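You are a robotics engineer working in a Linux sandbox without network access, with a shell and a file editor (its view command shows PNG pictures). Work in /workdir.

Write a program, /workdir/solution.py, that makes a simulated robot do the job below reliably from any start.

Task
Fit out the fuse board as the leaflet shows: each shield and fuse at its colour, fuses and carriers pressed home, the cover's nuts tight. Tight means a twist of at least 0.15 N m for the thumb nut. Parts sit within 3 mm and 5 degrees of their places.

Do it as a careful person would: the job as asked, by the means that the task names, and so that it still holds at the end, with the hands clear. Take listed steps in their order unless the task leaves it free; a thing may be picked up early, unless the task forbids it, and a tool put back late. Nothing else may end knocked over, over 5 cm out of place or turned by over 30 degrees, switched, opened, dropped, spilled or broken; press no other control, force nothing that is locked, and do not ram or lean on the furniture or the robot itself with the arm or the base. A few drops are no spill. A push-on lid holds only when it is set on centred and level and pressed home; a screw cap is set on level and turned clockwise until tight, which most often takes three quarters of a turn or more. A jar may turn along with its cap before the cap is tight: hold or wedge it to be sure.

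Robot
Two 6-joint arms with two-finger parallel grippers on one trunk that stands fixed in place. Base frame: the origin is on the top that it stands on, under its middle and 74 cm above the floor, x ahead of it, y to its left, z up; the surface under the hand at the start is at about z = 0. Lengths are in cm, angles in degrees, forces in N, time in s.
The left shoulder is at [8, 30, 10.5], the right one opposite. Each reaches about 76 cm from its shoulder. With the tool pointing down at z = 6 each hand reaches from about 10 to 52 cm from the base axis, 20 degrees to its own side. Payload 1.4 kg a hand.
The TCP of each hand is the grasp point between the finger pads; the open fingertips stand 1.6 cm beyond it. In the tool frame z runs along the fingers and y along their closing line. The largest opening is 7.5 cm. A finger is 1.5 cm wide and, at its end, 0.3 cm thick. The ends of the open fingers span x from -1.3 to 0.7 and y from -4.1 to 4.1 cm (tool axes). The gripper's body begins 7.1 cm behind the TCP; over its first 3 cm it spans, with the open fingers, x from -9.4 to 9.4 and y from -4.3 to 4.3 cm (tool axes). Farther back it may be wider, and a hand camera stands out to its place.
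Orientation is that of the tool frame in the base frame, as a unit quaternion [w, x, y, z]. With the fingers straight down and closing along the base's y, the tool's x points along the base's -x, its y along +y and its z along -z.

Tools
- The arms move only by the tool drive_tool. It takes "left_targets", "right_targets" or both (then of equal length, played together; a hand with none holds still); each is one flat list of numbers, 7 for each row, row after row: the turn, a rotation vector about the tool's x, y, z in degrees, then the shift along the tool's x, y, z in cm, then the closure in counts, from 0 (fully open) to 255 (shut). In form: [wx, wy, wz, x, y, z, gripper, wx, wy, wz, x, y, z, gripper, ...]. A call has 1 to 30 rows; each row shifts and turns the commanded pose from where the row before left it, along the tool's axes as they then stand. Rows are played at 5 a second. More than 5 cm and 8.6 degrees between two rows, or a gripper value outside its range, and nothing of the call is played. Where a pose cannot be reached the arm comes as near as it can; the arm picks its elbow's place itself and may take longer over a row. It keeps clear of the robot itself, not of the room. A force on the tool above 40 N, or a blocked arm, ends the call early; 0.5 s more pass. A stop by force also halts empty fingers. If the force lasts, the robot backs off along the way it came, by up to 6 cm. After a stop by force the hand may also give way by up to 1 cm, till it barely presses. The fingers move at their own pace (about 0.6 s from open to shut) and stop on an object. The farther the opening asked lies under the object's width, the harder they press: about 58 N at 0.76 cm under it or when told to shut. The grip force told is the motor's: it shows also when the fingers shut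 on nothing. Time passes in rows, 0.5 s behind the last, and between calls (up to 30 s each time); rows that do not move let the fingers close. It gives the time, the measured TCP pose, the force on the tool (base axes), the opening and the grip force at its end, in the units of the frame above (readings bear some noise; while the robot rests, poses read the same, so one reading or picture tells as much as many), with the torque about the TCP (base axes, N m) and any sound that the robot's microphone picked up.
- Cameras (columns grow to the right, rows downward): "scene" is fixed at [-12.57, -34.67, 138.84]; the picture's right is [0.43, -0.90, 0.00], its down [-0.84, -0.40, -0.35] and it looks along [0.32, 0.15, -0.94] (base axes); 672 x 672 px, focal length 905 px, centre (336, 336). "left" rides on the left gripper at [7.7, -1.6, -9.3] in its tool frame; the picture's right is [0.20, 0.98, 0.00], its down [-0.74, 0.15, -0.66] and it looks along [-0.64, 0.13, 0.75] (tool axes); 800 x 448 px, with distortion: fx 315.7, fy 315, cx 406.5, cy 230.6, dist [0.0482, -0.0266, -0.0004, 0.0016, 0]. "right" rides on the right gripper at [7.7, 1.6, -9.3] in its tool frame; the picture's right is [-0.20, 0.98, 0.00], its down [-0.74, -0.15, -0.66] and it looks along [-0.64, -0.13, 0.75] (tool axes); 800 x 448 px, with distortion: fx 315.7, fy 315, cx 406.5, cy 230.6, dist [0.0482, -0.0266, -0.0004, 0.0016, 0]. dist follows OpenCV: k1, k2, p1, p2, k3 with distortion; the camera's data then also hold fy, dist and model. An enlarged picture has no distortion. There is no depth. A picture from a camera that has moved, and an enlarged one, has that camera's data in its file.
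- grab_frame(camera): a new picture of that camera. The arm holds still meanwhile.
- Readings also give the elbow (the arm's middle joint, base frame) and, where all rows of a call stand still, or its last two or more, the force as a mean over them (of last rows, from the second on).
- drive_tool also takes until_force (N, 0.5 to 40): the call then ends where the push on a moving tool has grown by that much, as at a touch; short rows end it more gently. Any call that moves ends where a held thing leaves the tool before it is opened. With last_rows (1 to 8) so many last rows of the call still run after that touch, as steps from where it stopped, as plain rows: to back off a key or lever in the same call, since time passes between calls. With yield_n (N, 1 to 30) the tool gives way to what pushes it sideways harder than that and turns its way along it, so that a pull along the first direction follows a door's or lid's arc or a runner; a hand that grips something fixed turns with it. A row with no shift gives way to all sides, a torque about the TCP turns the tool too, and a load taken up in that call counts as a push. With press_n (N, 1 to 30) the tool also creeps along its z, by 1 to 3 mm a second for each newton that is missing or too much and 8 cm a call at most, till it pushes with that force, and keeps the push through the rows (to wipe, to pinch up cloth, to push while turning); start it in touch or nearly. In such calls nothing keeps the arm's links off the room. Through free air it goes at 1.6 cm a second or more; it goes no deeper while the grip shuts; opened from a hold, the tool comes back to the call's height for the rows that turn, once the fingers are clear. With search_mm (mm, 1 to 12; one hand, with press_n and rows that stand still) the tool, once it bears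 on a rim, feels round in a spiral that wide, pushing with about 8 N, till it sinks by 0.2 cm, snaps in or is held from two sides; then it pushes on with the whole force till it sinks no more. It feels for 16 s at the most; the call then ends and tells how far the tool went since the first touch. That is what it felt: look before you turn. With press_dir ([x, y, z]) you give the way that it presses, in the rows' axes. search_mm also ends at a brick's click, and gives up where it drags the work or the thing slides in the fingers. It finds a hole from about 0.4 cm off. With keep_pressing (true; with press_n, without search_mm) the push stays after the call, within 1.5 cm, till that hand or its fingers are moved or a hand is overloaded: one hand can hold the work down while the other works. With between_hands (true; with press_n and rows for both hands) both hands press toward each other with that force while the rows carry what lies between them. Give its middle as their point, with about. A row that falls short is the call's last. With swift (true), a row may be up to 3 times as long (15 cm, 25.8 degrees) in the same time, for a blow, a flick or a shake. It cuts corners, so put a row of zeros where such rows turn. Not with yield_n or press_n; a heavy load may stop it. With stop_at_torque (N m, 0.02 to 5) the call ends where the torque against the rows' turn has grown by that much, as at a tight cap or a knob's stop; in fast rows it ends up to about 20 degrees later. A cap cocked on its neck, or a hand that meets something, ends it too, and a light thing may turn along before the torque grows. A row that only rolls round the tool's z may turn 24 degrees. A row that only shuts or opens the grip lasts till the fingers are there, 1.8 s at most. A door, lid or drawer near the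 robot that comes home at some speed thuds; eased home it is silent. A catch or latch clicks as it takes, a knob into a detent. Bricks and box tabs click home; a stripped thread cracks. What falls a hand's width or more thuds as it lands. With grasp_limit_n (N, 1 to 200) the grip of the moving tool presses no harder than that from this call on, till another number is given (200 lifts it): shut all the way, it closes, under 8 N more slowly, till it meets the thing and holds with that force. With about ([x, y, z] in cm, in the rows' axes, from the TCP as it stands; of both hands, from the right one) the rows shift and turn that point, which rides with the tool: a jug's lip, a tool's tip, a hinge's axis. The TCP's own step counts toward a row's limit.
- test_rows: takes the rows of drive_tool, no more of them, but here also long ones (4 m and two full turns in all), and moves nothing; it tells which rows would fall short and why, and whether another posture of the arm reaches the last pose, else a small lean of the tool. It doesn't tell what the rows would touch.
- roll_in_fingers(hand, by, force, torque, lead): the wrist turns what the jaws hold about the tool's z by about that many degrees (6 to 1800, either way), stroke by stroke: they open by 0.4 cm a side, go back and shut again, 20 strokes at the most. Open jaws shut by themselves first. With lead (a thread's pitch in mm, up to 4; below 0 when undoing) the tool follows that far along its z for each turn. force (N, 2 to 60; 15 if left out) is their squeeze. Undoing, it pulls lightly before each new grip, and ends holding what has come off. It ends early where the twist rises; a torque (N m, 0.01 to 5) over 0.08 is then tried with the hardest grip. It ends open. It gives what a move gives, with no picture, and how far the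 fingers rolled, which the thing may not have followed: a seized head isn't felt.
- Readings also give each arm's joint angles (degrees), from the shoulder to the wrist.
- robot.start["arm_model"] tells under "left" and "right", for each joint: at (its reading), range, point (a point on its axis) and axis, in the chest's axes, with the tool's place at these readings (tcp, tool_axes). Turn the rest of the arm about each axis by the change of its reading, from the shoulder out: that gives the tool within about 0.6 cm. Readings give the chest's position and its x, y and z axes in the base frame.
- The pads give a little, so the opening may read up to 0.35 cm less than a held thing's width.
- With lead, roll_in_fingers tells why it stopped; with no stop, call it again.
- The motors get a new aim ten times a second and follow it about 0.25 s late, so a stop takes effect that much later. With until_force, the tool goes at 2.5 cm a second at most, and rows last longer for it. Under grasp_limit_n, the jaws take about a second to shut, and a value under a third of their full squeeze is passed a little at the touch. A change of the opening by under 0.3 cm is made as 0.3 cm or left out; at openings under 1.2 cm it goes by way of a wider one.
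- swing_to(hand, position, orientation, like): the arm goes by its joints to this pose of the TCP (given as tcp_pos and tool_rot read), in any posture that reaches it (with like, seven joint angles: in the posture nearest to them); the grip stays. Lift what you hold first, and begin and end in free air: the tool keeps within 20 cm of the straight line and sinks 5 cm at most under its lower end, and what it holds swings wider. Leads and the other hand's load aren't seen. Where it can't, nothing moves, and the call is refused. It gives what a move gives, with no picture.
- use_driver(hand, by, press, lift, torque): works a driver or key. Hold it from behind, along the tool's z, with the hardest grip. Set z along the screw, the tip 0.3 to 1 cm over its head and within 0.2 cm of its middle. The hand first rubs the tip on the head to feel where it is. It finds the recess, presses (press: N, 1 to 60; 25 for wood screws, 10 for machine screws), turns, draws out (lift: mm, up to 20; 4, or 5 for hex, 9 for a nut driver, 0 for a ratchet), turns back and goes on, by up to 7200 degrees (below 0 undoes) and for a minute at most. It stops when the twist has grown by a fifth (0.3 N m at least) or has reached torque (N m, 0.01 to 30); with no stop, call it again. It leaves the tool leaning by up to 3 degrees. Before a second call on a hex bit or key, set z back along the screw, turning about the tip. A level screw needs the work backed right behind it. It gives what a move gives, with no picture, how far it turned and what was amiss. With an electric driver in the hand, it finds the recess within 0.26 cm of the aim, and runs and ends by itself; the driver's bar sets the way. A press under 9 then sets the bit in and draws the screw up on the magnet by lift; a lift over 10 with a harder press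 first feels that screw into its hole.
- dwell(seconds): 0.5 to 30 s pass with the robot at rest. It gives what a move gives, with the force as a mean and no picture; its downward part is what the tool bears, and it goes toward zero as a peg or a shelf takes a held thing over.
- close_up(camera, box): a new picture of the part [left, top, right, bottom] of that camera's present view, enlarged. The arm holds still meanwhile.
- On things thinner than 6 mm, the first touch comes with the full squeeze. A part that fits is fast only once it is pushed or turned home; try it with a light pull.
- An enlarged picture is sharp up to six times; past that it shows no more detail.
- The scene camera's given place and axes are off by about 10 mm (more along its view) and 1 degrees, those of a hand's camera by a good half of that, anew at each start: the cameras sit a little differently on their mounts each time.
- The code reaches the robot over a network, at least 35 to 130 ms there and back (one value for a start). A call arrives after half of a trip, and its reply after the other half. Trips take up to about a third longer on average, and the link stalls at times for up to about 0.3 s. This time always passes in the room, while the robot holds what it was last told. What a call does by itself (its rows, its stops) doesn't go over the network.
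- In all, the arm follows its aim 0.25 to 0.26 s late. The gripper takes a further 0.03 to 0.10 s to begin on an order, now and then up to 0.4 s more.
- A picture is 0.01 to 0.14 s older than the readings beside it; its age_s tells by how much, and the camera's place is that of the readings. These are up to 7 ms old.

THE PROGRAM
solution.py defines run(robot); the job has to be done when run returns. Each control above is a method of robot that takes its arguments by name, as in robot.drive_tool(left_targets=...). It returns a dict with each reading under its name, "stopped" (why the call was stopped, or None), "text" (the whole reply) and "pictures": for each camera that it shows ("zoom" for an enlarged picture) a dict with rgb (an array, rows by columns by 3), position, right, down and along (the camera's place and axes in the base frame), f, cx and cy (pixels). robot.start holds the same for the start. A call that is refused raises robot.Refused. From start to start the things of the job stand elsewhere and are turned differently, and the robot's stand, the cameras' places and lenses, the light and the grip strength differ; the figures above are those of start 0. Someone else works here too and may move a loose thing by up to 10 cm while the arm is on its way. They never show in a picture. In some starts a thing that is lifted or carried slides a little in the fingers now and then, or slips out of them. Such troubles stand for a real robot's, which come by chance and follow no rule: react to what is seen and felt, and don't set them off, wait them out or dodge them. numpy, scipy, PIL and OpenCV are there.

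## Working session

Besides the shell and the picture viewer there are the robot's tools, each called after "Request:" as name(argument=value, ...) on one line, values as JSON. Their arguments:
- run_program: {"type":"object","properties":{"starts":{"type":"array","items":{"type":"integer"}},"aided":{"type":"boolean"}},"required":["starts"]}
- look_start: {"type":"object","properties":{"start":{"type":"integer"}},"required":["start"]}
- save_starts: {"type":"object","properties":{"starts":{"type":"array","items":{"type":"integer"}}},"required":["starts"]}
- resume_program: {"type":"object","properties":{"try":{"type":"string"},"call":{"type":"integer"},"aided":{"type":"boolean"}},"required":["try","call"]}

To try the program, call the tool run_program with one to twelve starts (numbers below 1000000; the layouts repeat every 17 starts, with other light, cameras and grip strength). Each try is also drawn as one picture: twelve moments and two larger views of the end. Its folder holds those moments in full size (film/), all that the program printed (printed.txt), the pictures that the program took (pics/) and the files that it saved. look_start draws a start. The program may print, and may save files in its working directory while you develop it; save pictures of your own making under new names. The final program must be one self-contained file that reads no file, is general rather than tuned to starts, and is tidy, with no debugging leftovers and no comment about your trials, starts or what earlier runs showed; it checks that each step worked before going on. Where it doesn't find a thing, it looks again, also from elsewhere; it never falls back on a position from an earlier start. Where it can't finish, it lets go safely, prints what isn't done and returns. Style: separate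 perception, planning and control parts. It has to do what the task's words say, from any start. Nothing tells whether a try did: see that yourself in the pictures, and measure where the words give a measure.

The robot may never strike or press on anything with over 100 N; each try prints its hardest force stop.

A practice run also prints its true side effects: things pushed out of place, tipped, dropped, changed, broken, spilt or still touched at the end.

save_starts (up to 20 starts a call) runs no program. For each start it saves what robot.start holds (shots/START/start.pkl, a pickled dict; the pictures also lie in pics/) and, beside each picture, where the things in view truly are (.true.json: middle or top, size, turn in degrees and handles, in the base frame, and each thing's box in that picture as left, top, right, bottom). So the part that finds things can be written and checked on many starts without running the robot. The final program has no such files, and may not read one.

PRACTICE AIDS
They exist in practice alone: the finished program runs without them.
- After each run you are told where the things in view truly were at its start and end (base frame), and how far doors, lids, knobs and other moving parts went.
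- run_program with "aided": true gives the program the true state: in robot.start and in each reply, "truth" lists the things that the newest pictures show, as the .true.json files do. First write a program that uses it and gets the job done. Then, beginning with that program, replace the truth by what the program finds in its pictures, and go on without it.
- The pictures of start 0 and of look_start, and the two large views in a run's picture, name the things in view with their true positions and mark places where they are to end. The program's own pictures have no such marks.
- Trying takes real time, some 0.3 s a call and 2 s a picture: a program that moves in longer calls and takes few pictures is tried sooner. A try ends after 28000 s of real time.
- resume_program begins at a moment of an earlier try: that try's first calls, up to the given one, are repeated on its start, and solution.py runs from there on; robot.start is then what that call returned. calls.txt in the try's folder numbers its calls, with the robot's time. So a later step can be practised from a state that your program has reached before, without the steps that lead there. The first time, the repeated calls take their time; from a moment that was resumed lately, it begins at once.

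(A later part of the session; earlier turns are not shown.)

```bash
cd /workdir; cat src/50_control.py src/36_world.py
```

```text
# ======================================================================================
# Control
# ======================================================================================

class Arm:
    """Moves one arm in true coordinates, making up for its joints' errors, friction and softness."""

    def __init__(self, robot, side, calibration):
        self.robot, self.side, self.calibration = robot, side, calibration
        self.kin = Kinematics(robot.start, side)
        self.usual_lag = {way: np.array([0.2, 0.45, 0.5, 0.45, 0.25, 0.35]) for way in (-1, 1)}
        self.lag = copy.deepcopy(self.usual_lag)
        self.heading = np.zeros(6)
        self.closure = 0
        self.read(robot.start)
        self.take_hold(None, None)
        self.nominal_mount = inverse(self.kin.pose(self.joints)) @ camera_pose(robot.start["pictures"][side])
        self.mount, self.body = self.nominal_mount, body_points(self.nominal_mount[:3, 3])
        self.aim, self.push, self.in_step = self.joints, np.zeros(6), False

    def read(self, reply):
        """Takes the joint angles from a reply, sharpened by the pose that it tells."""
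        joints = np.array(reply[self.side + "_joint angles"])[JOINTS]
        pose, jacobian = self.kin.jacobian(joints)
        told = Rotation.from_quat(np.roll(reply[self.side + "_tool_rot"], -1)).as_matrix()
        error = np.r_[reply[self.side + "_tcp_pos"] - pose[:3, 3], turn_of(told @ pose[:3, :3].T)]
        weighted = jacobian.T / np.repeat([0.008, 0.04], 3) ** 2
        self.joints = joints + np.linalg.solve(weighted @ jacobian + np.eye(6) / 0.03 ** 2, weighted @ error)
        self.opening = reply[self.side + "_grip_width"]
        self.force = np.array(reply.get(self.side + "_mean force", reply[self.side + "_ft_force"]))
        self.twist = reply[self.side + "_wrist_torque"][2]

    def bend(self, joints, heading):
        return self.calibration.bend(self.side, self.kin, joints, heading)

    @property
    def posture(self):
        return self.joints + self.bend(self.joints, self.heading)

    @property
    def tool(self):
        return self.kin.pose(self.posture)

    @property
    def parked(self):
        return np.abs(self.posture - PARKED).max() < 10

    def rows(self, aims, pace, angle=8.0):
        """drive_tool's rows through some joint aims, at most pace cm and angle degrees apart."""
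        rows = []
        for first, second in zip([self.aim + self.push] + aims, aims):
            for count in itertools.count(1 + int(np.abs(second - first).max() / angle)):
                poses = [self.kin.pose(joints) for joints in np.linspace(first, second, count + 1)]
                steps = [step_between(*pair) for pair in zip(poses, poses[1:])]
                if all(norm(step[:3]) <= pace and norm(step[3:]) <= angle for step in steps):
                    break
            rows += [[*step[3:].tolist(), *step[:3].tolist(), self.closure] for step in steps]
        return rows

    def targets(self, rows):
        return {self.side + "_targets": [value for row in rows for value in row]}

    def may_go(self, path):
        """Whether the robot's guard against meeting itself would let the arm come down through some postures."""
        aims = [tucked(self.aim), tucked(path[0])] + [posture - self.bend(posture, np.zeros(6)) for posture in path]
        try:
            return "fall short" not in self.robot.test_rows(**self.targets(self.rows(aims, 25, 50)))["text"]
        except self.robot.Refused:
            return False

    def drive(self, aims, pace=3.5, rest=1, **options):
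        """Plays joint aims and then rests for some rows."""
        rows = self.rows(aims, pace) + [[0] * 6 + [self.closure]] * rest
        for first in range(0, len(rows), 30):
            try:
                reply = self.robot.drive_tool(**self.targets(rows[first:first + 30]), **options)
            except self.robot.Refused as refusal:
                self.in_step = False
                raise Setback("the %s arm was refused: %s" % (self.side, refusal)) from None
            self.read(reply)
            if reply["stopped"] or "out of reach" in reply["text"]:
                self.aim, self.push, self.in_step = self.joints, np.zeros(6), False
                raise Setback("the %s arm stopped: %s" % (self.side, reply["stopped"] or "out of reach"))

    def get_in_step(self):
        """Gives the arm an absolute aim where it stands, so that its aim is known again."""
        pose = self.kin.pose(self.joints)
        orientation = np.roll(Rotation.from_matrix(pose[:3, :3]).as_quat(), 1)
        try:
            reply = self.robot.swing_to(hand=self.side, position=pose[:3, 3].tolist(), orientation=orientation.tolist(),
                                        like=np.insert(self.joints, 2, 0).tolist())
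        except self.robot.Refused:
            return
        self.aim, self.push, self.in_step = self.joints, np.zeros(6), not reply["stopped"]
        self.read(reply)

    def manages(self, move, *arguments):
        """Makes a move that the robot may well stop. Tells whether it ran to its end."""
        try:
            move(*arguments)
            return True
        except Setback:
            self.get_in_step()
            return False

    def follow(self, path, pace=3.5, rest=1, **options):
        """Goes through true postures. Each joint that has to move is led by as much as it trails."""
        aims, aim, last, heading = [], self.aim, self.posture, self.heading
        for posture in path:
            moving = np.abs(posture - last) > 0.035
            heading = np.where(moving, np.sign(posture - last), heading)
            lead = np.where(heading > 0, self.lag[1], -self.lag[-1])
            aim = np.where(moving, posture - self.bend(posture, heading) + lead, aim)
            aim = np.clip(aim, self.kin.limits[:, 0] + 0.3, self.kin.limits[:, 1] - 0.3)
            last = np.where(moving, posture, last)
            aims.append(aim)
        self.heading = heading
        self.drive(aims, pace, rest, **options)
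        self.aim, self.push = aim, np.zeros(6)
        if np.abs(aim - self.joints).max() > 6:
            self.aim, self.in_step = self.joints, False
            raise Setback("the %s arm didn't get where it was sent" % self.side)

    def line(self, pose, spacing):
        start, posture, path = self.tool, self.posture, []
        step = step_between(start, pose)
        count = max(1, math.ceil(max(norm(step[:3]) / spacing, norm(step[3:]) / 6)))
        for share in np.arange(1, count + 1) / count:
            posture = self.kin.solve(stepped(start, step * share), posture)
            if posture is None or np.abs(posture - np.clip(posture, *self.kin.limits.T)).max() > 3:
                raise Setback("the %s arm can't reach along a line" % self.side)
            path.append(posture)
        return path

    def glide(self, pose, pace=1.0, rest=1):
        """Goes straight to a pose, pace cm in a row."""
        self.follow(self.line(pose, pace), max(3 * pace, 1.5), rest)

    def learn_lag(self, before):
        """Notes how far the joints that were last led in free air came to rest behind their aims."""
        for joint in np.flatnonzero(np.abs(self.aim - before) > 1e-6):
            way = int(self.heading[joint])
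            trail = np.clip(way * (self.aim[joint] - self.joints[joint]), -0.3, 1.4)
            for lag, gain in ((self.lag[way], 0.6), (self.usual_lag[way], 0.04)):
                lag[joint] += gain * (trail - lag[joint])

    def traverse(self, route):
        """Goes a long way through free air, to where the joints will trail differently."""
        self.get_in_step()
        self.lag, before = copy.deepcopy(self.usual_lag), self.aim
        for posture in route:
            self.follow([posture], 2.5 if self.held else 3.5)
        self.learn_lag(before)

    def settle(self, pose, tolerance=0.05, tries=3):
        """Creeps onto a nearby pose in free air."""
        for _ in range(tries):
            if close(self.tool, pose, tolerance, 15 * tolerance):
                return
            before = self.aim
            self.glide(pose)
            self.learn_lag(before)

    def rise(self, height):
        """Goes straight up by a height, or by as much of it as the arm reaches."""
        for share in (1, 0.6, 0.3):
            pose = raised(self.tool, height * share)
            if self.kin.margin(self.kin.solve(pose, self.posture)) > 0.5:
                return self.glide(pose, 0.7)

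    def lower(self, pose, stride=0.35, give=0.38):
        """Sinks straight to a pose, unless something holds the tool up. Tells how far above the pose it stays."""
        height = self.tool[2, 3] - pose[2, 3]
        for level in np.linspace(height, 0, 2 + int(abs(height) / stride))[1:]:
            self.glide(raised(pose, level), 0.4)
            before, height = height, self.tool[2, 3] - pose[2, 3]
            if height - level > give + 0.3 * (self.force[2] < 1.5) and before - height < 0.4 * stride:
                break
        return height

    def press(self, force, steps=5):
        """Leans on what the tool touches with a force (base axes), by bending the joints' springs."""
        jacobian = self.kin.jacobian(self.joints)[1][:3]
        push = np.degrees(jacobian.T @ force / 100) / STIFFNESS
        self.drive([self.aim + self.push + (push - self.push) * (k + 1) / steps for k in range(steps)], 3.5, 2)
        self.push = push

    def push_down(self, force):
        """Presses down till about that force is felt, however far the thing gives, and lets up again."""
        asked = force
        for _ in range(3):
            if not self.manages(self.press, -Z * asked) or self.force[2] > force - 2.5:
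                break
            asked += min(force - self.force[2], 9)
        self.manages(self.press, -Z * (2 + asked - force) * self.push.any())

    def open_to(self, width):
        self.closure = float(np.clip(255 * (1 - width / WIDEST), 0, 255))
        self.drive([], rest=2)

    def shut(self, squeeze):
        """Shuts the fingers. The joints' springs are eased, or the first touch would set the arm sliding."""
        self.closure, eased = 255, self.joints + (self.usual_lag[1] - self.usual_lag[-1]) / 2
        self.drive([eased], rest=2, grasp_limit_n=squeeze)
        self.aim, self.push = eased, np.zeros(6)

    def shut_at(self, pose, squeeze, slack):
        """Shuts the fingers at a pose, anew where they end more than slack too high. Gives the pose they began at."""
        opening = self.opening
        for again in (False, True, True):
            if again:
                self.open_to(opening)
            self.settle(pose, 0.07)
            tool = self.tool
            self.shut(squeeze)
            if self.tool[2, 3] - pose[2, 3] < slack:
                break
        return tool

    def take_hold(self, thing, hold, askew=False):
        """Notes what the fingers have shut on, its pose in the tool frame, and whether it is jammed askew."""
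        self.held, self.hold, self.askew = thing, hold, askew
        self.width, self.droop, self.tries = self.opening, None, 0
        if thing:
            thing.held = True

    def blocks(self):
        tool = self.tool
        return [solid.at(tool) for solid in hand_solids(round(self.opening, 2))]

    def load(self, margin=0.0):
        """The bodies of what the hand holds, or a box with a margin round it."""
        if not self.held:
            return []
        kind = self.held.kind
        solids = [Solid.box(-kind.half - margin, kind.half + margin)] if margin else kind.solids
        return [solid.at(self.tool @ self.hold) for solid in solids]

    def points(self):
        """Points on the hand and on what it holds, in the tool frame."""
        load = [carry(self.hold, skin(self.held.kind))] if self.held else []
        return np.vstack([self.body, finger_points(round(self.opening, 1))] + load)

    def look(self, zoom=1.0, at=None):
        """A view from the hand's camera, enlarged round a point."""
        lens = self.robot.start["pictures"][self.side]
        size, centre = np.array(lens["rgb"].shape[1::-1]), np.array([lens["cx"], lens["cy"]])
        if at is not None:
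            ray = carry(inverse(self.tool @ self.mount), at)
            centre = centre + lens["f"] * ray[:2] / max(ray[2], 1)
        half = size / 2 / zoom
        centre = np.clip(centre, half, size - half)
        picture = self.robot.close_up(camera=self.side, box=np.r_[centre - half, centre + half].tolist())["pictures"]["zoom"]
        view = View(picture["rgb"], picture["f"], (picture["cx"], picture["cy"]), camera_pose(picture))
        self.update(view)
        return view

    def update(self, *views):
        """Puts views that were taken at the present posture where the calibration now has them."""
        for view in views:
            view.pose, view.blocks = self.tool @ self.mount, self.blocks()

    def learn(self, views, seen, height=None):
        learnt = self.calibration.learn(self.side, self.kin, self.joints, self.heading, seen, height)
        self.update(*views)
        return learnt


def straightened(kind, pose):
    """A pose with the turn that the thing's symmetry leaves free chosen so that its z points up."""
    place, rotation = pose[:3, 3], pose[:3, :3]
    if kind.family == "fuse":
        across = unit(np.cross(rotation[:, 1], Z))
        return frame(place, np.column_stack([across, rotation[:, 1], np.cross(across, rotation[:, 1])]))
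    if kind.family == "shield" and rotation[2, 2] < 0:
        return stepped(pose, (0, 0, 0, 0, 180, 0))
    if kind is NUT and abs(rotation[2, 2]) < 0.6:    # on its edge
        across = unit(np.cross(rotation[:, 2], Z))
        return frame(place, np.column_stack([np.cross(across, rotation[:, 2]), across, rotation[:, 2]]))
    return pose


def slope(pose):
    return math.degrees(math.acos(np.clip(pose[2, 2], -1, 1)))


def toppled(kind, pose):
    return bool(kind.falls) and slope(pose) > 55


def settled(kind, pose):
    """The pose on the table that a tilted thing comes to rest in."""
    if not toppled(kind, pose):
        return upright((*pose[:2, 3], kind.height), bearing(pose[:3, 0]))
    plumb = pose[:3, np.abs(pose[2, :3]).argmax()]
    rotation = Rotation.align_vectors(Z * np.sign(plumb[2]), plumb)[0].as_matrix() @ pose[:3, :3]
    return frame((*pose[:2, 3], kind.rise(rotation)), rotation)


class Thing:
    """A loose thing. Its score tells how well its place is borne out; at 0 it has to be found again."""

    def __init__(self, kind, found):
        self.kind, self.home, self.held = kind, None, False
        self.pose, self.score = straightened(kind, found.pose), found.score

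    def take(self, found):
        """Takes a new pose; of those that look the same, the one that is turned least from the last."""
        pose = straightened(self.kind, found.pose)
        yaw = bearing(self.pose[:3, 0] @ pose[:3, :3])
        yaw = yaw if self.kind is NUT else 180 * round(yaw / 180)
        self.pose, self.score = straightened(self.kind, stepped(pose, (0, 0, 0, 0, 0, yaw))), found.score

    @property
    def place(self):
        return self.pose[:3, 3]

    @property
    def on_table(self):
        return slope(self.pose) < self.kind.flat and self.place[2] < self.kind.height + 0.3

    @property
    def toppled(self):
        return toppled(self.kind, self.pose)

    @property
    def ready(self):
        """Whether it lies so that it can be taken straight to its seat."""
        return self.on_table if self.kind.family == "fuse" else not self.toppled

    @property
    def tilt(self):
        return turn(Z * -bearing(self.pose[:3, 0])) @ self.pose[:3, :3]

    def bodies(self):
        return [solid.at(self.pose) for solid in self.kind.solids]

    def moved_to(self, pose):
        return Thing(self.kind, Fit(pose, None, 1.0))


class World:
    """What is known about the board, the leaflet and the loose things."""

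    def __init__(self, calibration):
        self.calibration, self.leaflet, self.things = calibration, None, []
        self.filled, self.misses = {}, []
        self.upset = set()    # kinds with which something has gone wrong, so that they may have toppled

    @property
    def board(self):
        return self.calibration.board

    def loose(self, kind=None):
        return [thing for thing in self.things if thing.home is None and not thing.held and kind in (None, thing.kind)]

    def fitted(self):
        return [thing for thing in self.things if thing.home is not None]

    def fit_in(self, thing, seat, home):
        thing.home, thing.score, self.filled[seat.name] = home, 1.0, thing

    def miss(self, thing):
        """Notes that a close look didn't show a thing where it was taken to be."""
        thing.score = 0
        self.misses.append((thing.kind, thing.place.copy()))

    def false_alarm(self, kind, found):
        return sum(other is kind and norm(place - found.pose[:3, 3]) < 3 for other, place in self.misses) > 1

    def missing(self, kind):
        return kind.count - sum(thing.kind is kind and thing.score > 0 for thing in self.things)

    def fitted_bodies(self, board=None):
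        board = self.board if board is None else board
        return [solid.at(board @ thing.home) for thing in self.fitted() for solid in thing.kind.solids]

    def fixtures(self):
        """The bodies that stay where they are."""
        bodies = BOARD.shape.bodies(self.board) + self.fitted_bodies()
        return bodies + (LEAFLET.shape.bodies(self.leaflet) if self.leaflet is not None else [])

    def known(self, kind=None):
        return [thing for thing in self.loose(kind) if thing.score > 0]

    def burden(self, thing):
        """A fuse that lies on top of a thing, or None."""
        for other in self.known():
            if other.kind.family == "fuse" and thing.kind.family != "fuse" and other.place[2] > thing.place[2]:
                if (np.abs(carry(inverse(thing.pose), other.place)[:2]) < thing.kind.half[:2] + 0.2).all():
                    return other
        return None

    def bearer(self, thing):
        """The loose thing that a fuse lies on or leans on, or None."""
        others = [other for other in self.known() if other.kind.family != "fuse" and thing.kind.family == "fuse"]
        return next((other for other in others if not thing.on_table
                     and clearance(thing.place[None], other.bodies()) < thing.kind.height + 1), None)

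    def shapes(self, but=None):
        """The bodies of the fixtures and of the larger loose things."""
        return self.fixtures() + [body for thing in self.known() if thing is not but and thing.kind.family != "fuse"
                                  for body in thing.kind.shape.bodies(thing.pose)]

    def grounded(self, kind, found, view, doubt):
        """A fit that is moved along its line of sight to where something bears it, if its height may be that far off."""
        pose = straightened(kind, found.pose)
        if slope(pose) < kind.flat or toppled(kind, pose):
            pose = frame(pose[:3, 3], settled(kind, pose)[:3, :3])
        height, pixel = kind.rise(pose), view.pixels(pose[:3, 3])
        options = [frame(view.ground(pixel, height), pose[:3, :3])]
        if kind.family == "fuse" and slope(pose) < kind.flat:
            bodies, axis = self.shapes(), np.outer(np.linspace(-1, 1, 9), Y * kind.half[1])
            for body in bodies:
                on_top = frame(view.ground(pixel, body.corners[:, 2].max() + height), pose[:3, :3])
                options += [on_top] * bool(clearance(carry(on_top, axis - Z * height), [body]) < 0.3)
            cradled = frame(view.ground(pixel, CRADLE_FLOOR + height), pose[:3, :3])
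            if any(norm((place - cradled[:3, 3])[:2]) < 0.5 for rest in self.known(REST) for place in carry(rest.pose, CRADLES)):
                options = [cradled]
            options = [each for each in options if clearance(carry(each, axis), bodies) > 0] or options
        nearest = min(options, key=lambda each: abs(each[2, 3] - pose[2, 3] - 0.25 * kind.depth_doubt))
        return found._replace(pose=nearest if abs(nearest[2, 3] - pose[2, 3]) < doubt else pose)

    def observe(self, view, around=None, radius=None, level=0):
        """Finds the loose things at about a level in a view, or within radius of a place, and updates their poses."""
        plan, blocks, taken = Plan(view, level + PLAN_HEIGHT, around, radius, self.board), self.fixtures(), {}
        for kind in LOOSE[bool(level):]:
            if self.loose(kind) or self.missing(kind):
                same = taken.setdefault(kind.colour, [])
                alike = [body for colour in ALIKE.get(kind.colour, ()) for body in taken.get(colour, [])]
                expected = [thing.place for thing in self.known(kind) if plan.should_show(thing, blocks)]
                fits = detect(plan, kind, blocks, same + alike, expected, kind in self.upset)
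                fits = [found for found in fits if not self.false_alarm(kind, found)]
                self.merge(kind, [self.grounded(kind, found, view, 0.4 + 0.035 * view.eye[2]) for found in fits], plan, blocks)
                same += [Solid.box(-kind.half - 0.2, kind.half + 0.2).at(found.pose) for found in fits]

    def merge(self, kind, fits, plan, blocks):
        known = self.loose(kind)
        while known and fits:
            thing, index = min(itertools.product(known, range(len(fits))),
                               key=lambda pair: norm(pair[0].place - fits[pair[1]].pose[:3, 3]))
            if norm(thing.place - fits[index].pose[:3, 3]) > 4.5:
                break
            found = fits.pop(index)
            known_better = thing.toppled and thing.score > 0.8 and norm(thing.place - found.pose[:3, 3]) < 1
            if found.score > thing.score - 0.15 and not known_better:
                thing.take(found)
            known.remove(thing)
        for thing in known:
            if plan.should_show(thing, blocks):
                thing.score = min(thing.score, 0.2)
        for found in fits:
            weakest = min(known, key=lambda thing: thing.score, default=None)
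            if sum(thing.kind is kind for thing in self.things) < kind.count:
                self.things.append(Thing(kind, found))
            elif weakest is not None and (weakest.score < found.score - 0.1 or kind.count == 1 and found.score > 0.85):
                weakest.take(found)
                known.remove(weakest)
```

```bash
cd /workdir; cat src/38_scout.py; cat lg.sh res.sh; for s in 128 130 131 134; do echo == $s; grep '!!' runs/070_start$s/log.txt | cut -c1-170 | head -30; done
```

```text
IN_HAND = spread_of(0.4, 0.4, 0.4, 6, 6, 6)
LEVEL = spread_of(0.4, 0.4, 0.4, 0.02, 0.02, 5)
SQUARE = spread_of(0.4, 0.4, 0.4, 0.02, 0.02, 0.02)


def zoom_for(arm, place, size):
    """The enlargement at which something size cm across fills most of the hand camera's picture."""
    return float(np.clip(1.1 * norm(place - (arm.tool @ arm.mount)[:3, 3]) / size, 1, 4.5))


class Scout:
    """Takes the pictures, and keeps the world and the calibration in line with them."""

    def __init__(self, robot, world, arms):
        self.robot, self.world, self.arms = robot, world, arms
        self.scene_pose = camera_pose(robot.start["pictures"]["scene"])

    def overview(self):
        """A sharp picture from the scene camera."""
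        whole = self.robot.grab_frame(camera="scene")["pictures"]["scene"]
        part = whole["rgb"].shape[0] // 3
        view = stitch(whole, [[self.robot.close_up(camera="scene", box=[x, y, x + part, y + part])["pictures"]["zoom"]
                               for x in range(0, 3 * part, part)] for y in range(0, 3 * part, part)])
        view.pose = self.scene_pose
        view.blocks = MAST + [body for arm in self.arms
                              for body in arm.kin.stand() + arm.kin.links(arm.posture) + arm.blocks()]
        return view

    def align(self, views, seen):
        """Corrects the scene camera's pose by the board, which its views show at seen."""
        board = self.world.board
        found = fit(views, BOARD.shape, board, camera_doubt(self.scene_pose, board, 1.5), 0.3, start=seen)
        self.scene_pose = board @ inverse(found.pose) @ self.scene_pose
        for view in views:
            view.pose = self.scene_pose

    def fingers(self, arm):
        """Measures how the hand's camera sits, by the fingers at three openings."""
        shots = []
        for width, zoom in ((WIDEST, 1.0), (4.5, 1.6), (2.0, 2.5)):
            arm.open_to(width)
            shots.append((arm.look(zoom, carry(arm.tool, -Z)), round(arm.opening, 2)))
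        mount, score = find_mount(shots, arm.nominal_mount)
        if score > 0.6:
            arm.mount = mount
        return score > 0.6

    @staticmethod
    def learn(arm, views, found, height=None):
        """Lets the calibration learn from a fit, and gives the fit's pose as it then stands."""
        relative = inverse(views[0].pose) @ found.pose
        arm.learn(views, found, height)
        return views[0].pose @ relative

    def board(self, arm, spot=None, doubt=1.0, enough=0.5, blocks=()):
        """The board's pose as the arm sees it from where it is, the sharpest round a spot on the board."""
        guess = self.world.board
        views = [arm.look(zoom_for(arm, guess[:3, 3], 26), guess[:3, 3])]
        if spot is not None:
            place = carry(guess, spot)
            views.append(arm.look(zoom_for(arm, place, 9), place))
        found = find_board(views, guess, doubt, self.world.fitted_bodies() + arm.load() + list(blocks))
        if found.score < enough:
            raise Setback("the board doesn't show where it should")
        return self.learn(arm, views, found)

    def thing(self, arm, thing, radius, anew=False):
        """Measures a loose thing within radius of its known place, anew if it may lie otherwise. Tells if it is there."""
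        kind, search, bearer = thing.kind, SEARCHES[thing.kind.family], self.world.bearer(thing)
        if bearer:
            self.thing(arm, bearer, radius)
        view = arm.look(zoom_for(arm, thing.place, 2 * (kind.half.max() + radius)), thing.place)
        fuse, level, grain = kind.family == "fuse", thing.place[2] - kind.rise(thing.pose), min(search.grain, 0.12)
        blocks = self.world.shapes(thing) if fuse and slope(thing.pose) > kind.flat else self.world.fixtures()
        if thing.toppled:
            found = locate([view], kind.toppled_shape, [thing.pose], radius, ANY_TURN, blocks, 1, grain)
            found = vetted(view, kind, found, blocks)
        else:
            poses = [stepped(thing.pose, (0, 0, 0, 0, 0, yaw)) for yaw in ((0,) if kind is NUT else (0, -6, 6))]
            found = spot_kind(view, kind, poses, radius, blocks, 3, grain)
        if found.score < 0.8:
            spread = ANY_SLOPE if fuse else ROUGHLY_FLAT
            others = [fit([view], kind.shape, thing.pose, spread, reach, blocks) for reach in (0.15, 0.4)]
            others = [vetted(view, kind, other, blocks) for other in others]
            others += [identify(view, kind, found.pose[:3, 3], thing.place[2] - kind.height, blocks)] if fuse else []
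            found = best_of([found] + others)
        upset = kind in self.world.upset
        if anew and kind.falls and (upset and not thing.toppled or (upset or kind is CARRIER) and found.score < 0.8):
            found = best_of([found, identify(view, kind, thing.place, level, blocks, upset=True)])
        if found.score < search.enough + 0.04:
            return False
        flat = slope(straightened(kind, found.pose)) < kind.flat
        if flat and fuse:
            found = fit([view], kind.shape, upright(found.pose[:3, 3], bearing(found.pose[:3, 1]) - 90), LEVEL, 0.1, blocks)
        elif flat and abs(found.pose[2, 3] - kind.height) < 0.9:
            found = found._replace(pose=self.learn(arm, [view], found, kind.height))
        thing.take(self.world.grounded(kind, found, view, kind.depth_doubt + 0.3 * fuse + 0.8 * toppled(kind, found.pose)))
        return True

    def beside_board(self, arm, thing):
        """Looks at the board if a thing lies so near it that the room between them matters."""
        if clearance(thing.place[None], BOARD.shape.bodies(self.world.board), 20) < thing.kind.half.max() + 2:
            with contextlib.suppress(Setback):
                self.board(arm, carry(inverse(self.world.board), thing.place), enough=0.7)

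    def surroundings(self, arm, place, radius):
        """Looks for loose things within radius of a place."""
        view = arm.look(zoom_for(arm, place, 1.6 * radius), place)
        view.blocks += arm.load(margin=0.8)
        self.world.observe(view, place, radius)

    def board_top(self, arm):
        """Looks for loose things that lie on the board."""
        self.board(arm)
        for place in carry(self.world.board, [(x, 0, BOARD_TOP) for x in (-5, 5)]):
            view = arm.look(zoom_for(arm, place, 15), place)
            for level in (BOARD_TOP, 6.6, 8.8):
                self.world.observe(view, place, 8, level)

    def everything(self, arm):
        """Looks for loose things in all that the hand's camera shows, quarter by quarter."""
        for across, down in itertools.product((-0.6, 0.6), (-0.35, 0.35)):
            view = arm.look(1.7, carry(arm.tool @ arm.mount, np.array([across, down, 1]) * 20))
            self.world.observe(view, view.eye, 40)

    def held(self, arm):
        """Measures how the thing in the hand sits, also where it has slid. Tells whether it is still held."""
        kind, tool = arm.held.kind, arm.tool
        hold = arm.hold if arm.askew else squared(kind, arm.hold)
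        if arm.opening < 0.55 * arm.width:
            return False
        guess, ends = tool @ hold, kind.family == "fuse"
        if arm.held.toppled or ends and not by_the_ends(hold):    # the fingers hide it
            return True
        view = arm.look(zoom_for(arm, guess[:3, 3], 2 * kind.half.max() + 1.5), guess[:3, 3])
        spread = SQUARE if ends or kind is NUT else IN_HAND
        found = max((fit([view], kind.shape, pose, spread, reach) for pose in (guess, tool @ arm.hold)[:1 if ends else 2]
                     for reach in (0.12, 0.3)), key=lambda each: each.score)
        for angles, margin in (([0], 0.08), ((-16, -8, 8, 16), 0.1), ((-45, -35, -25, 25, 35, 45), 0.2))[:1 if ends else 3]:
            if found.score < 0.78:
                poses = [tool @ frame(hold[:3, 3], turn(Y * angle) @ hold[:3, :3]) for angle in angles]
                other = locate([view], kind.shape, poses, 1.6, spread, (), len(poses), 0.08, tool[:3, 1])
                found = other if other.score > max(found.score, 0.5) + margin else found
        if found.score > 0.5:
            across = unit(np.cross(guess[:3, 3] - view.eye, tool[:3, 1]))
            if arm.droop is None or abs(across @ (found.pose[:3, 3] - guess[:3, 3])) < 0.2:
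                arm.droop = np.clip(found.pose[2, 3] - guess[2, 3], -kind.depth_doubt, kind.depth_doubt)
            arm.hold = inverse(tool) @ found.pose
            self.deepen(arm, arm.droop)
        return True

    @staticmethod
    def deepen(arm, drop):
        """Takes the held thing to hang lower than it seemed, on the same line of sight."""
        pose = arm.tool @ arm.hold
        sight = pose[:3, 3] - (arm.tool @ arm.mount)[:3, 3]
        arm.hold = inverse(arm.tool) @ shifted(pose, sight * drop / max(-sight[2], 3))

    def seated(self, arm, thing, home):
        """How a thing that was let go at its home is shifted and turned from there; None if it doesn't show."""
        kind = thing.kind
        try:
            board = self.board(arm, home[:3, 3], blocks=[solid.at(self.world.board @ home) for solid in kind.solids])
        except Setback:
            return None
        home = board @ (upright(home[:3, 3], 0) if kind.family == "fuse" else home)
        view = arm.look(zoom_for(arm, home[:3, 3], 2 * kind.half.max() + 2.5), home[:3, 3])
        sight = np.abs(carry(inverse(home), view.eye)[:2])
        turns = (8, 0.02, 4) if kind.family == "fuse" else (2, 2, 2)
        spread = spread_of(*np.where(sight == sight.max(), 0.005, 0.3), 0.3, *turns)
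        blocks = self.world.fixtures() if kind.family in ("shield", "carrier") else []
        poses = [raised(home, height) for height in (0, 0.35, 0.7)]
        if kind.family == "fuse":
            poses += [stepped(home, (0, 0, 0.35, tilt, 0, 0)) for tilt in (-12, 12)]
        found = max((fit([view], kind.shape, pose, spread, 0.15, blocks) for pose in poses), key=lambda each: each.score)
        if found.score < 0.5:
            return None
        thing.take(found)
        return step_between(home, found.pose)
#!/bin/bash
# lg.sh run from to [width]
awk -v a=$2 -v b=$3 -F'[][]' '$2>=a && $2<=b' /workdir/runs/$1/log.txt | grep -v "board [lr]" | sed 's/  */ /g; s/\[ /[/g' | cut -c1-${4:-170} | head -${5:-45}
#!/bin/bash
# res.sh run:cp:count[:latecall] ...
python3 - "$@" <<'Q'
import sys,json
L=[a.split(':') for a in sys.argv[1:]]; out=[]
for r,c,n,*late in L:
    e=['/workdir/runs/%s/cp_%s.pkl'%(r,c),int(n)]
    if late: e+=[int(late[0]),[float(l.split()[1]) for l in open('/workdir/runs/%s/calls.txt'%r) if l.split()[0]==late[0]][0]]
    out.append(e); print(r,[l.strip() for l in open('/workdir/runs/%s/log.txt'%r) if l.strip().endswith('checkpoint '+c)],e[2:])
json.dump(out,open('/workdir/dev/res.json','w'))
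Q
python3 build.py ${E:-e_res}
== 128
[998] !! Trying again: the cover has gone
[1056] !! Trying again: the cover has gone
[1433] !! Trying again: the left arm stopped: stopped in row 3 (left hand): the held thing left the tool; the commanded pose is now the measured one
[1713] !! Trying again: the left arm stopped: out of reach
[1723] !! Trying again: no hand can take the nut
[1740] !! Trying again: the nut isn't where it was
[1784] !! Trying again: the nut isn't where it was
[1784] !! Stopped: the right nut couldn't be fitted
[1786] !! Not done: right nut
== 130
[121] !! Trying again: the blue shield has gone
[800] !! Trying again: the left arm stopped: out of reach
[846] !! Trying again: the left arm stopped: out of reach
[872] !! Trying again: the carrier isn't where it was
[1107] !! Trying again: the carrier won't go on
[1360] !! Trying again: the carrier won't go on
[1360] !! Stopped: the blue carrier couldn't be fitted
[1387] !! Not done: blue carrier, red carrier, green carrier, cover, left nut, right nut
== 131
[444] !! Trying again: the white fuse isn't home
[452] !! Trying again: the white fuse isn't where it was
[469] !! Trying again: the white fuse isn't where it was
[483] !! Trying again: the white fuse isn't where it was
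[540] !! Trying again: the white fuse isn't where it was
[621] !! Trying again: the white fuse can't be found
[621] !! Stopped: the white fuse couldn't be fitted
[623] !! Not done: white fuse, blue fuse, red fuse, green fuse, white carrier, blue carrier, red carrier, green carrier, cover, left nut, right nut
== 134
[422] !! Trying again: the blue fuse has gone
[994] !! Trying again: there is no place to lay the carrier
[996] !! Trying again: there is no place to lay the carrier
[998] !! Trying again: there is no place to lay the carrier
[1000] !! Trying again: there is no place to lay the carrier
[1002] !! Trying again: there is no place to lay the carrier
[1002] !! Stopped: the green carrier couldn't be fitted
[1002] !! Not parked: there is no place to lay the carrier
[1002] !! Not done: green carrier, cover, left nut, right nut
```

```bash
cd /workdir; ./lg.sh 070_start130 770 875 200 70; grep -n "out of reach" runs/070_start130/*.txt | cut -c1-400 | head
```

```text
[775] held l 0.90 [30.95 31.85 10.93] slope 0.1 yaw 90.3 grip [-0.03 -0.01 1.75 -0.52 2.17 -179.84] w 4.59
[781] held l 0.90 [30.85 31.99 10.07] slope 0.2 yaw 90.3 grip [-0.03 -0.01 1.75 -0.61 2.25 -179.88] w 4.59
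[796] lower 0.76 z 9.10 F [0.6 -0.1 5.1] w 4.59
[797] press z 7.90 F [0.48 0.4 21.64] w 4.59
[798] press z 7.79 F [-0.82 1.21 24.27] w 4.59
[799] press z 8.45 F [-0.95 0.53 5.88] w 4.59
[800] !! Trying again: the left arm stopped: out of reach
[802] held l 0.66 [30.77 31.6 8.38] slope 46.1 yaw 91.0 grip [-0.09 -0.04 1.69 2.75 -4.3 178.65] w 5.99
[808] held l 0.53 [30.91 32.58 10.96] slope 0.7 yaw 90.3 grip [-0.09 -0.04 1.69 2.75 -4.3 178.65] w 5.99
[813] held l 0.56 [30.88 32.23 10.22] slope 0.5 yaw 90.2 grip [-0.3 -0.11 1.52 2.05 -4.14 178.45] w 5.99
[819] held l 0.55 [30.9 32.23 10.22] slope 0.6 yaw 90.2 grip [-0.58 -0.07 1.43 1.34 -4.09 178.77] w 5.99
[825] held l 0.54 [30.89 32.42 9.94] slope 16.4 yaw 90.5 grip [-0.73 -0.12 1.3 0.32 -4.34 178.55] w 5.99
[841] lower 0.18 z 8.15 F [-0.4 1.1 1.5] w 5.99
[842] press z 6.49 F [0.49 1.09 16.72] w 5.99
[843] press z 6.11 F [-0.53 0.6 22.62] w 5.97
[844] press z 5.96 F [-1.27 0.13 23.83] w 5.97
[845] press z 6.61 F [-0.65 0.16 5.13] w 5.99
[846] !! Trying again: the left arm stopped: out of reach
[848] held l 0.51 [30.14 29.63 4.94] slope 36.0 yaw 90.6 grip [-0.73 -0.12 1.3 0.32 -4.34 178.55] w 7.40
[854] observe 0.0s 
[855] held l 0.00 [11.96 58.13 8.34] slope 1.9 yaw 1.4 grip [-0.73 -0.12 1.3 0.32 -4.34 178.55] w 7.40
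[862] lower 0.11 z 2.20 F [-1.4 -0.9 3.9] w 7.37
[867] choose carrier [12.02 57.78 1.59] left cost 0.1 open 6.2 skew 0 lean 0 direct
[871] observe 0.3s carrier [12.0, 57.8, 1.6] 0.20
[872] thing l 0.00 [12.02 57.78 1.59] slope 0.0 yaw 179.9 carrier -> [12.02 57.78 1.59] 0 180 0.20
[872] !! Trying again: the carrier isn't where it was
runs/070_start130/log.txt:265:[800] !! Trying again: the left arm stopped: out of reach
runs/070_start130/log.txt:280:[846] !! Trying again: the left arm stopped: out of reach
```

```bash
cd /workdir; ./lg.sh 070_start128 1660 1730 200 50; ls runs/070_start128 runs/070_start130; cat dev/harness.py | head -150
```

```text
[1661] shut z 11.52 F [0.32 -1.03 0.99] w 2.23
[1668] shut z 11.19 F [0.05 -0.84 0.03] w 2.23
[1674] shut z 11.19 F [-0.47 0.26 -0.07] w 2.11
[1681] shut z 11.41 F [0.21 -0.39 -0.38] w 2.14
[1688] shut z 11.30 F [0.14 -0.78 0.19] w 2.13
[1694] shut z 11.15 F [0.46 -0.58 0.03] w 2.17
[1701] shut z 11.07 F [-0.52 0.57 -0.1 ] w 2.17
[1702] strokes [0.07, 0.03, 0.03, 0.01, 0.03, 0.1, 0.03, 0.06, 0.0, 0.0, 0.04, 0.07, 0.03, 0.04, 0.08, 0.06, 0.01, -0.01, 0.03, 0.06, 0.04, 0.06, 0.04, 0.18]
[1707] shut z 11.14 F [0.73 0.25 0.06] w 2.1
[1712] tighten 0.18 -> ['|', '|', 0.18, 0.29, 0.29, 0.33, 0.49] True
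[1713] !! Trying again: the left arm stopped: out of reach
[1715] choose nut [33.45 2.36 10.48] left cost 4.0 open 3.7 skew 0 lean 0 direct
[1722] observe 0.0s 
[1723] thing l 0.93 [33.39 2.26 9.47] slope 0.1 yaw 13.5 nut -> [33.39 2.26 9.47] 0 14 0.93
[1723] !! Trying again: no hand can take the nut
[1725] observe 0.0s 
[1726] observe 0.0s 
[1727] observe 0.0s 
[1728] observe 0.2s 
runs/070_start128:
calls.txt
cp_bluecarrier.pkl
cp_bluefuse.pkl
cp_blueshield.pkl
cp_cover.pkl
cp_greencarrier.pkl
cp_greenfuse.pkl
cp_greenshield.pkl
cp_leftnut.pkl
cp_redcarrier.pkl
cp_redfuse.pkl
cp_redshield.pkl
cp_survey.pkl
cp_whitecarrier.pkl
cp_whitefuse.pkl
cp_whiteshield.pkl
dbg
film
film.png
fits.pkl
lag.pkl
log.txt
pics
printed.txt
solution.py

runs/070_start130:
calls.txt
cp_bluefuse.pkl
cp_blueshield.pkl
cp_greenfuse.pkl
cp_greenshield.pkl
cp_redfuse.pkl
cp_redshield.pkl
cp_survey.pkl
cp_whitecarrier.pkl
cp_whitefuse.pkl
cp_whiteshield.pkl
dbg
film
film.png
fits.pkl
lag.pkl
log.txt
pics
printed.txt
solution.py
import sol, os, pickle, time, sys
from sol import *
np.set_printoptions(precision=2,suppress=True,linewidth=220)
S=dict(n=0,calls=0,truth=None,robot=None,last=None,pics=True)
LOG=open('log.txt','a')
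def log(*a): print('[%d]'%S['calls'],*a,file=LOG,flush=True)
class Spy:
    def __init__(s,r): s.r=r; s.start=r.start; s.Refused=r.Refused
    def __getattr__(s,n):
        f=getattr(s.r,n)
        def g(**k):
            o=f(**k); S['calls']+=1; S['last']=o
            if o.get('truth') is not None: S['truth']=o['truth']
            if o.get('sound') or o.get('stopped'): log('   ..',n,'sound:',o.get('sound'),'stopped:',o.get('stopped'),o.get('left_ft_force'),o.get('right_ft_force'))
            elif any(w in o['text'] for w in('click','thud','crack','sound')): log('   ..',n,[l for l in o['text'].split('\n') if any(w in l for w in('click','thud','crack','sound'))])
            return o
        return g
FITS=[]
_fit=sol.fit
def fit_(views,shape,*a,**k):
    f=_fit(views,shape,*a,**k); FITS.append((views,shape,f,k.get('blocks',a[3] if len(a)>3 else ()),[v.pose for v in views])); return f
sol.fit=fit_
def snap(tag,view,items=()):
    if not S['pics']: return
    os.makedirs('dbg',exist_ok=True); im=np.ascontiguousarray(view.raw[...,::-1])
    for shape,pose,blocks in items:
        for u in view.pixels(carry(pose,view.contour(shape,pose,blocks).points)): cv2.circle(im,tuple(u.round().astype(int).tolist()),1,(255,0,255),-1)
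    cv2.putText(im,'%d %s'%(S['calls'],tag),(5,22),0,.7,(0,255,255),2); S['n']+=1
    cv2.imwrite('dbg/%04d_%02d_%s.jpg'%(S['calls'],S['n']%100,tag.split()[0]),im,[1,85])
def wrap_scout(name):
    f=getattr(Scout,name)
    def g(self,arm,*a,**k):
        FITS.clear()
        try: return f(self,arm,*a,**k)
        finally:
            if name=='thing': FITS[:]=[x for x in FITS if x[1] in a[0].kind.looks+[a[0].kind.toppled_shape]]
            if FITS:
                views,shape,b,blocks,poses=max([x for x in FITS if name=='board' or x[1] is not BOARD.shape] or FITS,key=lambda x:x[2].score)
                for v,p in zip(views,poses):
                    keep=v.pose; v.pose=p; snap('%s %.2f'%(name,b.score),v,[(shape,b.pose,blocks)]); v.pose=keep
                extra=''
                with open('fits.pkl','ab') as fh: pickle.dump((name,S['calls'],arm.side,next((k.name for k in LOOSE+[BOARD] if k.shape is shape),None),[(cv2.imencode('.png',v.raw)[1],v.focal,v.centre+.5,p,v.blocks) for v,p in zip(views,poses)],b,blocks,arm.tool,arm.opening),fh)
                if name=='board': extra='off %s'%step_between(self.world.board,views[0].pose@inverse(poses[0])@b.pose)+' B %s'%self.world.calibration.state[36:]
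                if name=='thing': extra='%s -> %s %.0f %.0f %.2f'%(a[0].kind.name,a[0].place,slope(a[0].pose),bearing(a[0].pose[:3,0]),a[0].score)
                if name=='held': extra='grip %s w %.2f'%(np.r_[inverse(arm.hold)[:3,3],turn_of(DOWN.T@inverse(arm.hold)[:3,:3])],arm.opening)
                log('  ',name,arm.side[0],'%.2f'%b.score,b.pose[:3,3],'slope %.1f'%slope(b.pose),'yaw %.1f'%bearing(b.pose[:3,0]),extra)
    setattr(Scout,name,g)
for n in('board','thing','held','seated'): wrap_scout(n)
def true(name,near=None):
    tt=[t for t in S['truth'] or [] if t['name']==name]
    if near is not None and tt: tt=[min(tt,key=lambda t:norm(np.array(t['centre'])-near))]
    return [(t['centre'],t.get('yaw',t.get('turn')),t.get('tilt'),t.get('foot_top_z')) for t in tt]
NAME=lambda k:{'shield':k.colour+' fuse shield','fuse':k.colour+' cartridge fuse','carrier':'fuse carrier','cover':'fuse cover','nut':'thumb nut','rest':'fuse rest'}[k.family]
def checkpoint(job,tag):
    keep=job.robot
    for o in (job,job.scout,*job.arms): o.robot=None
    pickle.dump((job,S['calls'],keep.start,[LOOSE.index(t.kind) for t in job.world.things]),open('cp_%s.pkl'%tag,'wb'))
    for o in (job,job.scout,*job.arms): o.robot=keep
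    log('checkpoint',tag)
def restore(path,robot):
    job,S['calls'],start,kinds=pickle.load(open(path,'rb')); r=Spy(robot); r.start=start
    for o in (job,job.scout,*job.arms): o.robot=r
    for t,k in zip(job.world.things,kinds): t.kind=LOOSE[k]
    for a in job.arms: a.__dict__.setdefault('askew',False); a.__dict__.setdefault('usual_lag',{way: np.array([0.2, 0.45, 0.5, 0.45, 0.25, 0.35]) for way in (-1, 1)})
    job.world.misses=[]; job.search=None; job.world.__dict__.setdefault('upset',set()); job.world.upset={k for k in LOOSE if k.name in {u.name for u in job.world.upset}}
    return job

sol.ATTEMPTS=6
sol.print=lambda *a: log('!!',*a)
_obs=World.observe
def obs(self,view,*a,**k):
    before={t:(t.place.copy(),t.score) for t in self.things}; t0=time.time(); _obs(self,view,*a,**k)
    ch=['%s %s %.2f'%(t.kind.name,t.place.round(1).tolist(),t.score) for t in self.loose() if t not in before or norm(before[t][0]-t.place)>1 or abs(before[t][1]-t.score)>.3]
    snap('observe',view,[(t.kind.shape,t.pose,()) for t in self.known()]); log('   observe %.1fs'%(time.time()-t0),'; '.join(ch))
World.observe=obs
_choose=Planner.choose
def choose(self,*a):
    t,m=_choose(self,*a); log('   choose',t.kind.name,t.place,m.arm.side,'cost %.1f'%m.cost,'open %.1f'%m.opening,'skew',m.grip.skew,'lean %.0f'%(180-slope(t.pose@m.grip.pose)),'direct' if m.goal is not None else 'relay'); return t,m
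Planner.choose=choose

_vi=View.__init__
def vi(self,rgb,*a,**k): _vi(self,rgb,*a,**k); self.raw=rgb
View.__init__=vi

def wrap_arm(name):
    f=getattr(Arm,name)
    def g(self,*a,**k):
        o=f(self,*a,**k); log('   %s'%name,'' if o is None else '%.2f'%o,'z %.2f'%self.tool[2,3],'F',self.force,'w',self.opening); return o
    setattr(Arm,name,g)
for n in('lower','press','shut'): wrap_arm(n)
_follow=Arm.follow
def follow(self,path,pace=3.5,*a,**k):
    a0,j0=self.aim+self.push,self.joints
    _follow(self,path,pace,*a,**k)
    with open('lag.pkl','ab') as fh: pickle.dump((S['calls'],self.side,a0,j0,self.aim,self.joints,self.heading,self.held.kind.name if self.held else None,[sys._getframe(i).f_code.co_name for i in range(1,6)],step_between(self.kin.pose(path[-1]),self.tool)),fh)
Arm.follow=follow
_seated=Scout.seated
def seated(self,arm,thing,home):
    o=_seated(self,arm,thing,home); log('>> seated',thing.kind.name,o,true(NAME(thing.kind),carry(self.world.board,home[:3,3]))); return o
Scout.seated=seated
_tighten=Job.tighten
def tighten(self,arm,*a):
    t0=arm.twist; TW.clear(); o=_tighten(self,arm,*a); log('   tighten',t0,'->',TW,o); return o
Job.tighten=tighten

TW=[]
_glide=Arm.glide
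def glide(self,*a,**k):
    try: return _glide(self,*a,**k)
    finally: TW.append(self.twist if self.closure==255 else '|'); del TW[:-80]
Arm.glide=glide
_screw=Job.screw_down
def screw(self,arm,place):
    TW.clear()
    try: return _screw(self,arm,place)
    finally: pass
Job.screw_down=screw
_tg=Job.tighten
def tg(self,arm,*a):
    log('   strokes',[t for t in TW if t!='|']); return _tg(self,arm,*a)
Job.tighten=tg
_route=Planner.route
def route(self,arm,goal):
    try: return _route(self,arm,goal)
    except Setback:
        keep=arm.robot
        for a in self.arms: a.robot=None
        pickle.dump((self,arm.side,goal),open('route_%d.pkl'%S['calls'],'wb'))
        for a in self.arms: a.robot=keep
        raise
Planner.route=route
```

```bash
cd /workdir; sed -n '797,803p' runs/070_start130/calls.txt | cut -c1-400; sed -n '1710,1715p' runs/070_start128/calls.txt | cut -c1-400; grep -l "out of reach" runs/*/log.txt; grep -h "out of reach" runs/*/log.txt | wc -l
```

```text
797 855.0 s drive_tool
798 857.0 s drive_tool
799 859.0 s drive_tool
800 860.3 s drive_tool
801 861.1 s swing_to
802 861.1 s close_up
803 863.2 s drive_tool
1710 2100.8 s drive_tool
1711 2102.0 s drive_tool
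1712 2103.2 s drive_tool
1713 2104.6 s drive_tool
1714 2105.4 s swing_to
1715 2106.8 s drive_tool
runs/020_start30/log.txt
runs/025_start30/log.txt
runs/062_start101/log.txt
runs/062_start118/log.txt
runs/070_start128/log.txt
runs/070_start130/log.txt
19
```

```bash
cd /workdir; ls dev; cat dev/e_res.py; cat build.py; cat src/24_kinematics.py
```

```text
__pycache__
ba.pkl
ba.py
ba2.pkl
base.py
boardfit.py
caps.py
caps2.py
clipfit.py
data.py
e_1.py
e_10.py
e_11.py
e_2.py
e_20.py
e_21.py
e_22.py
e_23.py
e_3.py
e_4.py
e_5.py
e_6.py
e_7.py
e_8.py
e_9.py
e_drop.py
e_full.py
e_res.py
e_survey.py
ed.py
edge0.py
fingerfit.py
fingerfit2.py
fusefits.pkl
harness.py
hollow_t.py
kcal.py
kcal2.py
kin0.py
kobs.pkl
lagdata.py
lageval.py
partfit.py
r_cover.py
r_fuse.py
r_gamma.py
r_look.py
r_nut.py
r_parts.py
r_rest.py
r_rest2.py
refine.py
res.json
rough.py
sol.py
t1.py
t_b2.py
t_b3.py
t_b4.py
t_board.py
t_clip.py
t_e.py
t_guard.py
t_h.py
t_leaf.py
t_nut.py
t_p2.py
t_parts.py
t_parts2.py
t_plan.py
t_pole.py
t_route.py
t_s.py
t_s2.py
t_world.py
topple_t.py
ws.py
from harness import *
import json
_fill=Job.fill
def fill(self,seat):
    log('==',seat.name); _fill(self,seat); checkpoint(self,seat.name.replace(' ',''))
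Job.fill=fill
def resume(robot):
    todo=json.load(open('/workdir/dev/res.json'))
    for path,count,*late in todo:
        job,calls,start,kinds=pickle.load(open(path,'rb'))
        if late and norm(np.array(start['pictures']['scene']['position'])-robot.start['pictures']['scene']['position'] if 'scene' in robot.start['pictures'] else 0)<1e-3 and abs(robot.start['clock']-late[1])<1.5: break
        if not late and all(norm(np.array(robot.start[a.side+'_joint angles'])[JOINTS]-a.joints)<0.5 for a in job.arms): break
    else: raise Exception('no checkpoint')
    job=restore(path,robot)
    todo=[s for s in seats() if s.name not in job.world.filled][:count]
    if late:
        S['calls']=late[0]
        for a in job.arms: a.read(robot.start); a.aim=a.joints; a.push=np.zeros(6); a.closure=255*(1-a.opening/7.5); a.get_in_step()
    return job,todo
def run(robot):
    job,todo=resume(robot)
    try:
        for seat in todo: job.fill(seat)
    except Setback as e: log('!! Stopped',e)
    job.stand_clear()
    L=open('log.txt').read().split('\n'); import builtins
    builtins.print([l[:90] for l in L if '!!' in l][-8:])
import glob,sys
parts=sorted(glob.glob('/workdir/src/*.py'))
text='\n'.join(open(p).read().rstrip('\n')+'\n' for p in parts)
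open('/workdir/dev/sol.py','w').write(text)
if len(sys.argv)>1:
    if sys.argv[1]=='final': open('/workdir/solution.py','w').write(text)
    else: open('/workdir/solution.py','w').write("import sys; sys.path.insert(0,'/workdir/dev')\n"+open(f'/workdir/dev/{sys.argv[1]}.py').read()+'''
_run=run
def run(robot):
    import traceback
    try: _run(robot)
    except Exception as e:
        print('CRASH',repr(e),[(f.name,f.lineno) for f in traceback.extract_tb(e.__traceback__)[-4:]])
''')

JOINTS = [0, 1, 3, 4, 5, 6]
STIFFNESS = np.radians([80, 80, 80, 10, 10, 10])    # N m for each degree that a joint trails its aim


class Kinematics:
    """The nominal chain of one arm, as robot.start tells it."""

    def __init__(self, start, side):
        model, chest = start["arm_model"][side], np.array(start["chest position"])
        self.home = np.array(model["at"])[JOINTS]
        self.limits = np.array(model["range"])[JOINTS]
        self.points = np.array(model["point"])[JOINTS] + chest
        self.axes = unit(np.array(model["axis"])[JOINTS])
        self.tool = frame(np.array(model["tcp"]) + chest, squared_up(np.array(model["tool_axes"]).T))
        self.foot = self.points[0] * (1, 1, 0)

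    def chain(self, joints):
        """The tool's pose, and a point on and the direction of each joint's axis."""
        rotation, shift, points, axes = np.eye(3), np.zeros(3), [], []
        for point, axis, angle in zip(self.points, self.axes, joints - self.home):
            points.append(rotation @ point + shift)
            axes.append(rotation @ axis)
            rotation = rotation @ turn(axis * angle)
            shift = points[-1] - rotation @ point
        return frame(shift, rotation) @ self.tool, np.array(points), np.array(axes)

    def pose(self, joints):
        return self.chain(joints)[0]

    def jacobian(self, joints, point=None):
        """The tool's pose, and how a point that rides on it shifts and turns with each joint."""
        pose, points, axes = self.chain(joints)
        lever = (pose[:3, 3] if point is None else point) - points
        return pose, np.vstack([np.radians(np.cross(axes, lever)).T, axes.T])

    def solve(self, pose, joints=None):
        """The joint angles for a pose, whatever their limits; None where the arm is too short."""
        if joints is None:
            azimuth = bearing(carry(pose, (-4.4, 0, -16.5)) - self.foot)
            roll = wrap(bearing(pose[:3, 1]) - 90 - azimuth)
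            joints = np.array([azimuth * self.axes[0, 2], 25, 85, 70, 90, roll * self.axes[5, 2]])
        for _ in range(16):
            now, jacobian = self.jacobian(joints)
            turning = np.degrees(cv2.Rodrigues(pose[:3, :3] @ now[:3, :3].T)[0].ravel())
            error = np.r_[pose[:3, 3] - now[:3, 3], turning]
            if np.abs(error).max() < 2e-3:
                return joints
            step = np.linalg.solve(jacobian.T @ jacobian + 1e-5 * np.eye(6), jacobian.T @ error)
            joints = joints + step * min(1, 30 / np.abs(step).max())
        return None

    def margin(self, joints):
        """Degrees to the nearest joint limit, counting a stretched elbow as one."""
        if joints is None:
            return -90.0
        return min((joints - self.limits[:, 0]).min(), (self.limits[:, 1] - joints).min(), joints[2] - 22)

    def loads(self, joints):
        """The arm's own weight as a torque on each joint, in rough units."""
        pose, points, axes = self.chain(joints)
        masses = [((points[1] + points[2]) / 2, 1.0, 1), ((points[2] + points[3]) / 2, 1.0, 2),
                  (points[4], 0.5, 3), ((points[5] + pose[:3, 3]) / 2, 0.7, 5)]
        loads = np.zeros(6)
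        for place, mass, last in masses:
            loads[:last + 1] += mass * dot(np.cross(place - points, -Z), axes)[:last + 1] / 30
        return loads

    def stand(self):
        """The arm's foot plate and column."""
        return [Solid.box(self.foot - (3.8, 10.3, 0), self.foot + (3.8, 10.3, 0.4)),
                Solid.rod(self.foot, self.foot + Z * 14, 4.6)]

    def links(self, joints):
        """Bodies round the upper arm, the forearm and the wrist."""
        points = self.chain(joints)[1]
        ends = [(points[1], points[2], 4.6), (points[2], points[3], 5.5), (points[3], points[5], 6.0)]
        return [Solid.rod(start - unit(end - start) * 3, end + unit(end - start) * 4, size) for start, end, size in ends]


# The robot's mast as it shows, leaning back, and the room over its foot that the hands keep out of.
MAST = [Solid.rod((0, 0, 0), (0, 0, 12), 6.0), Solid.rod((0, 0, 8), (-16, 0, 60), 3.0)]
POLE = [MAST[0], Solid.rod((0, 0, 0), (0, 0, 60), 3.2)]
```

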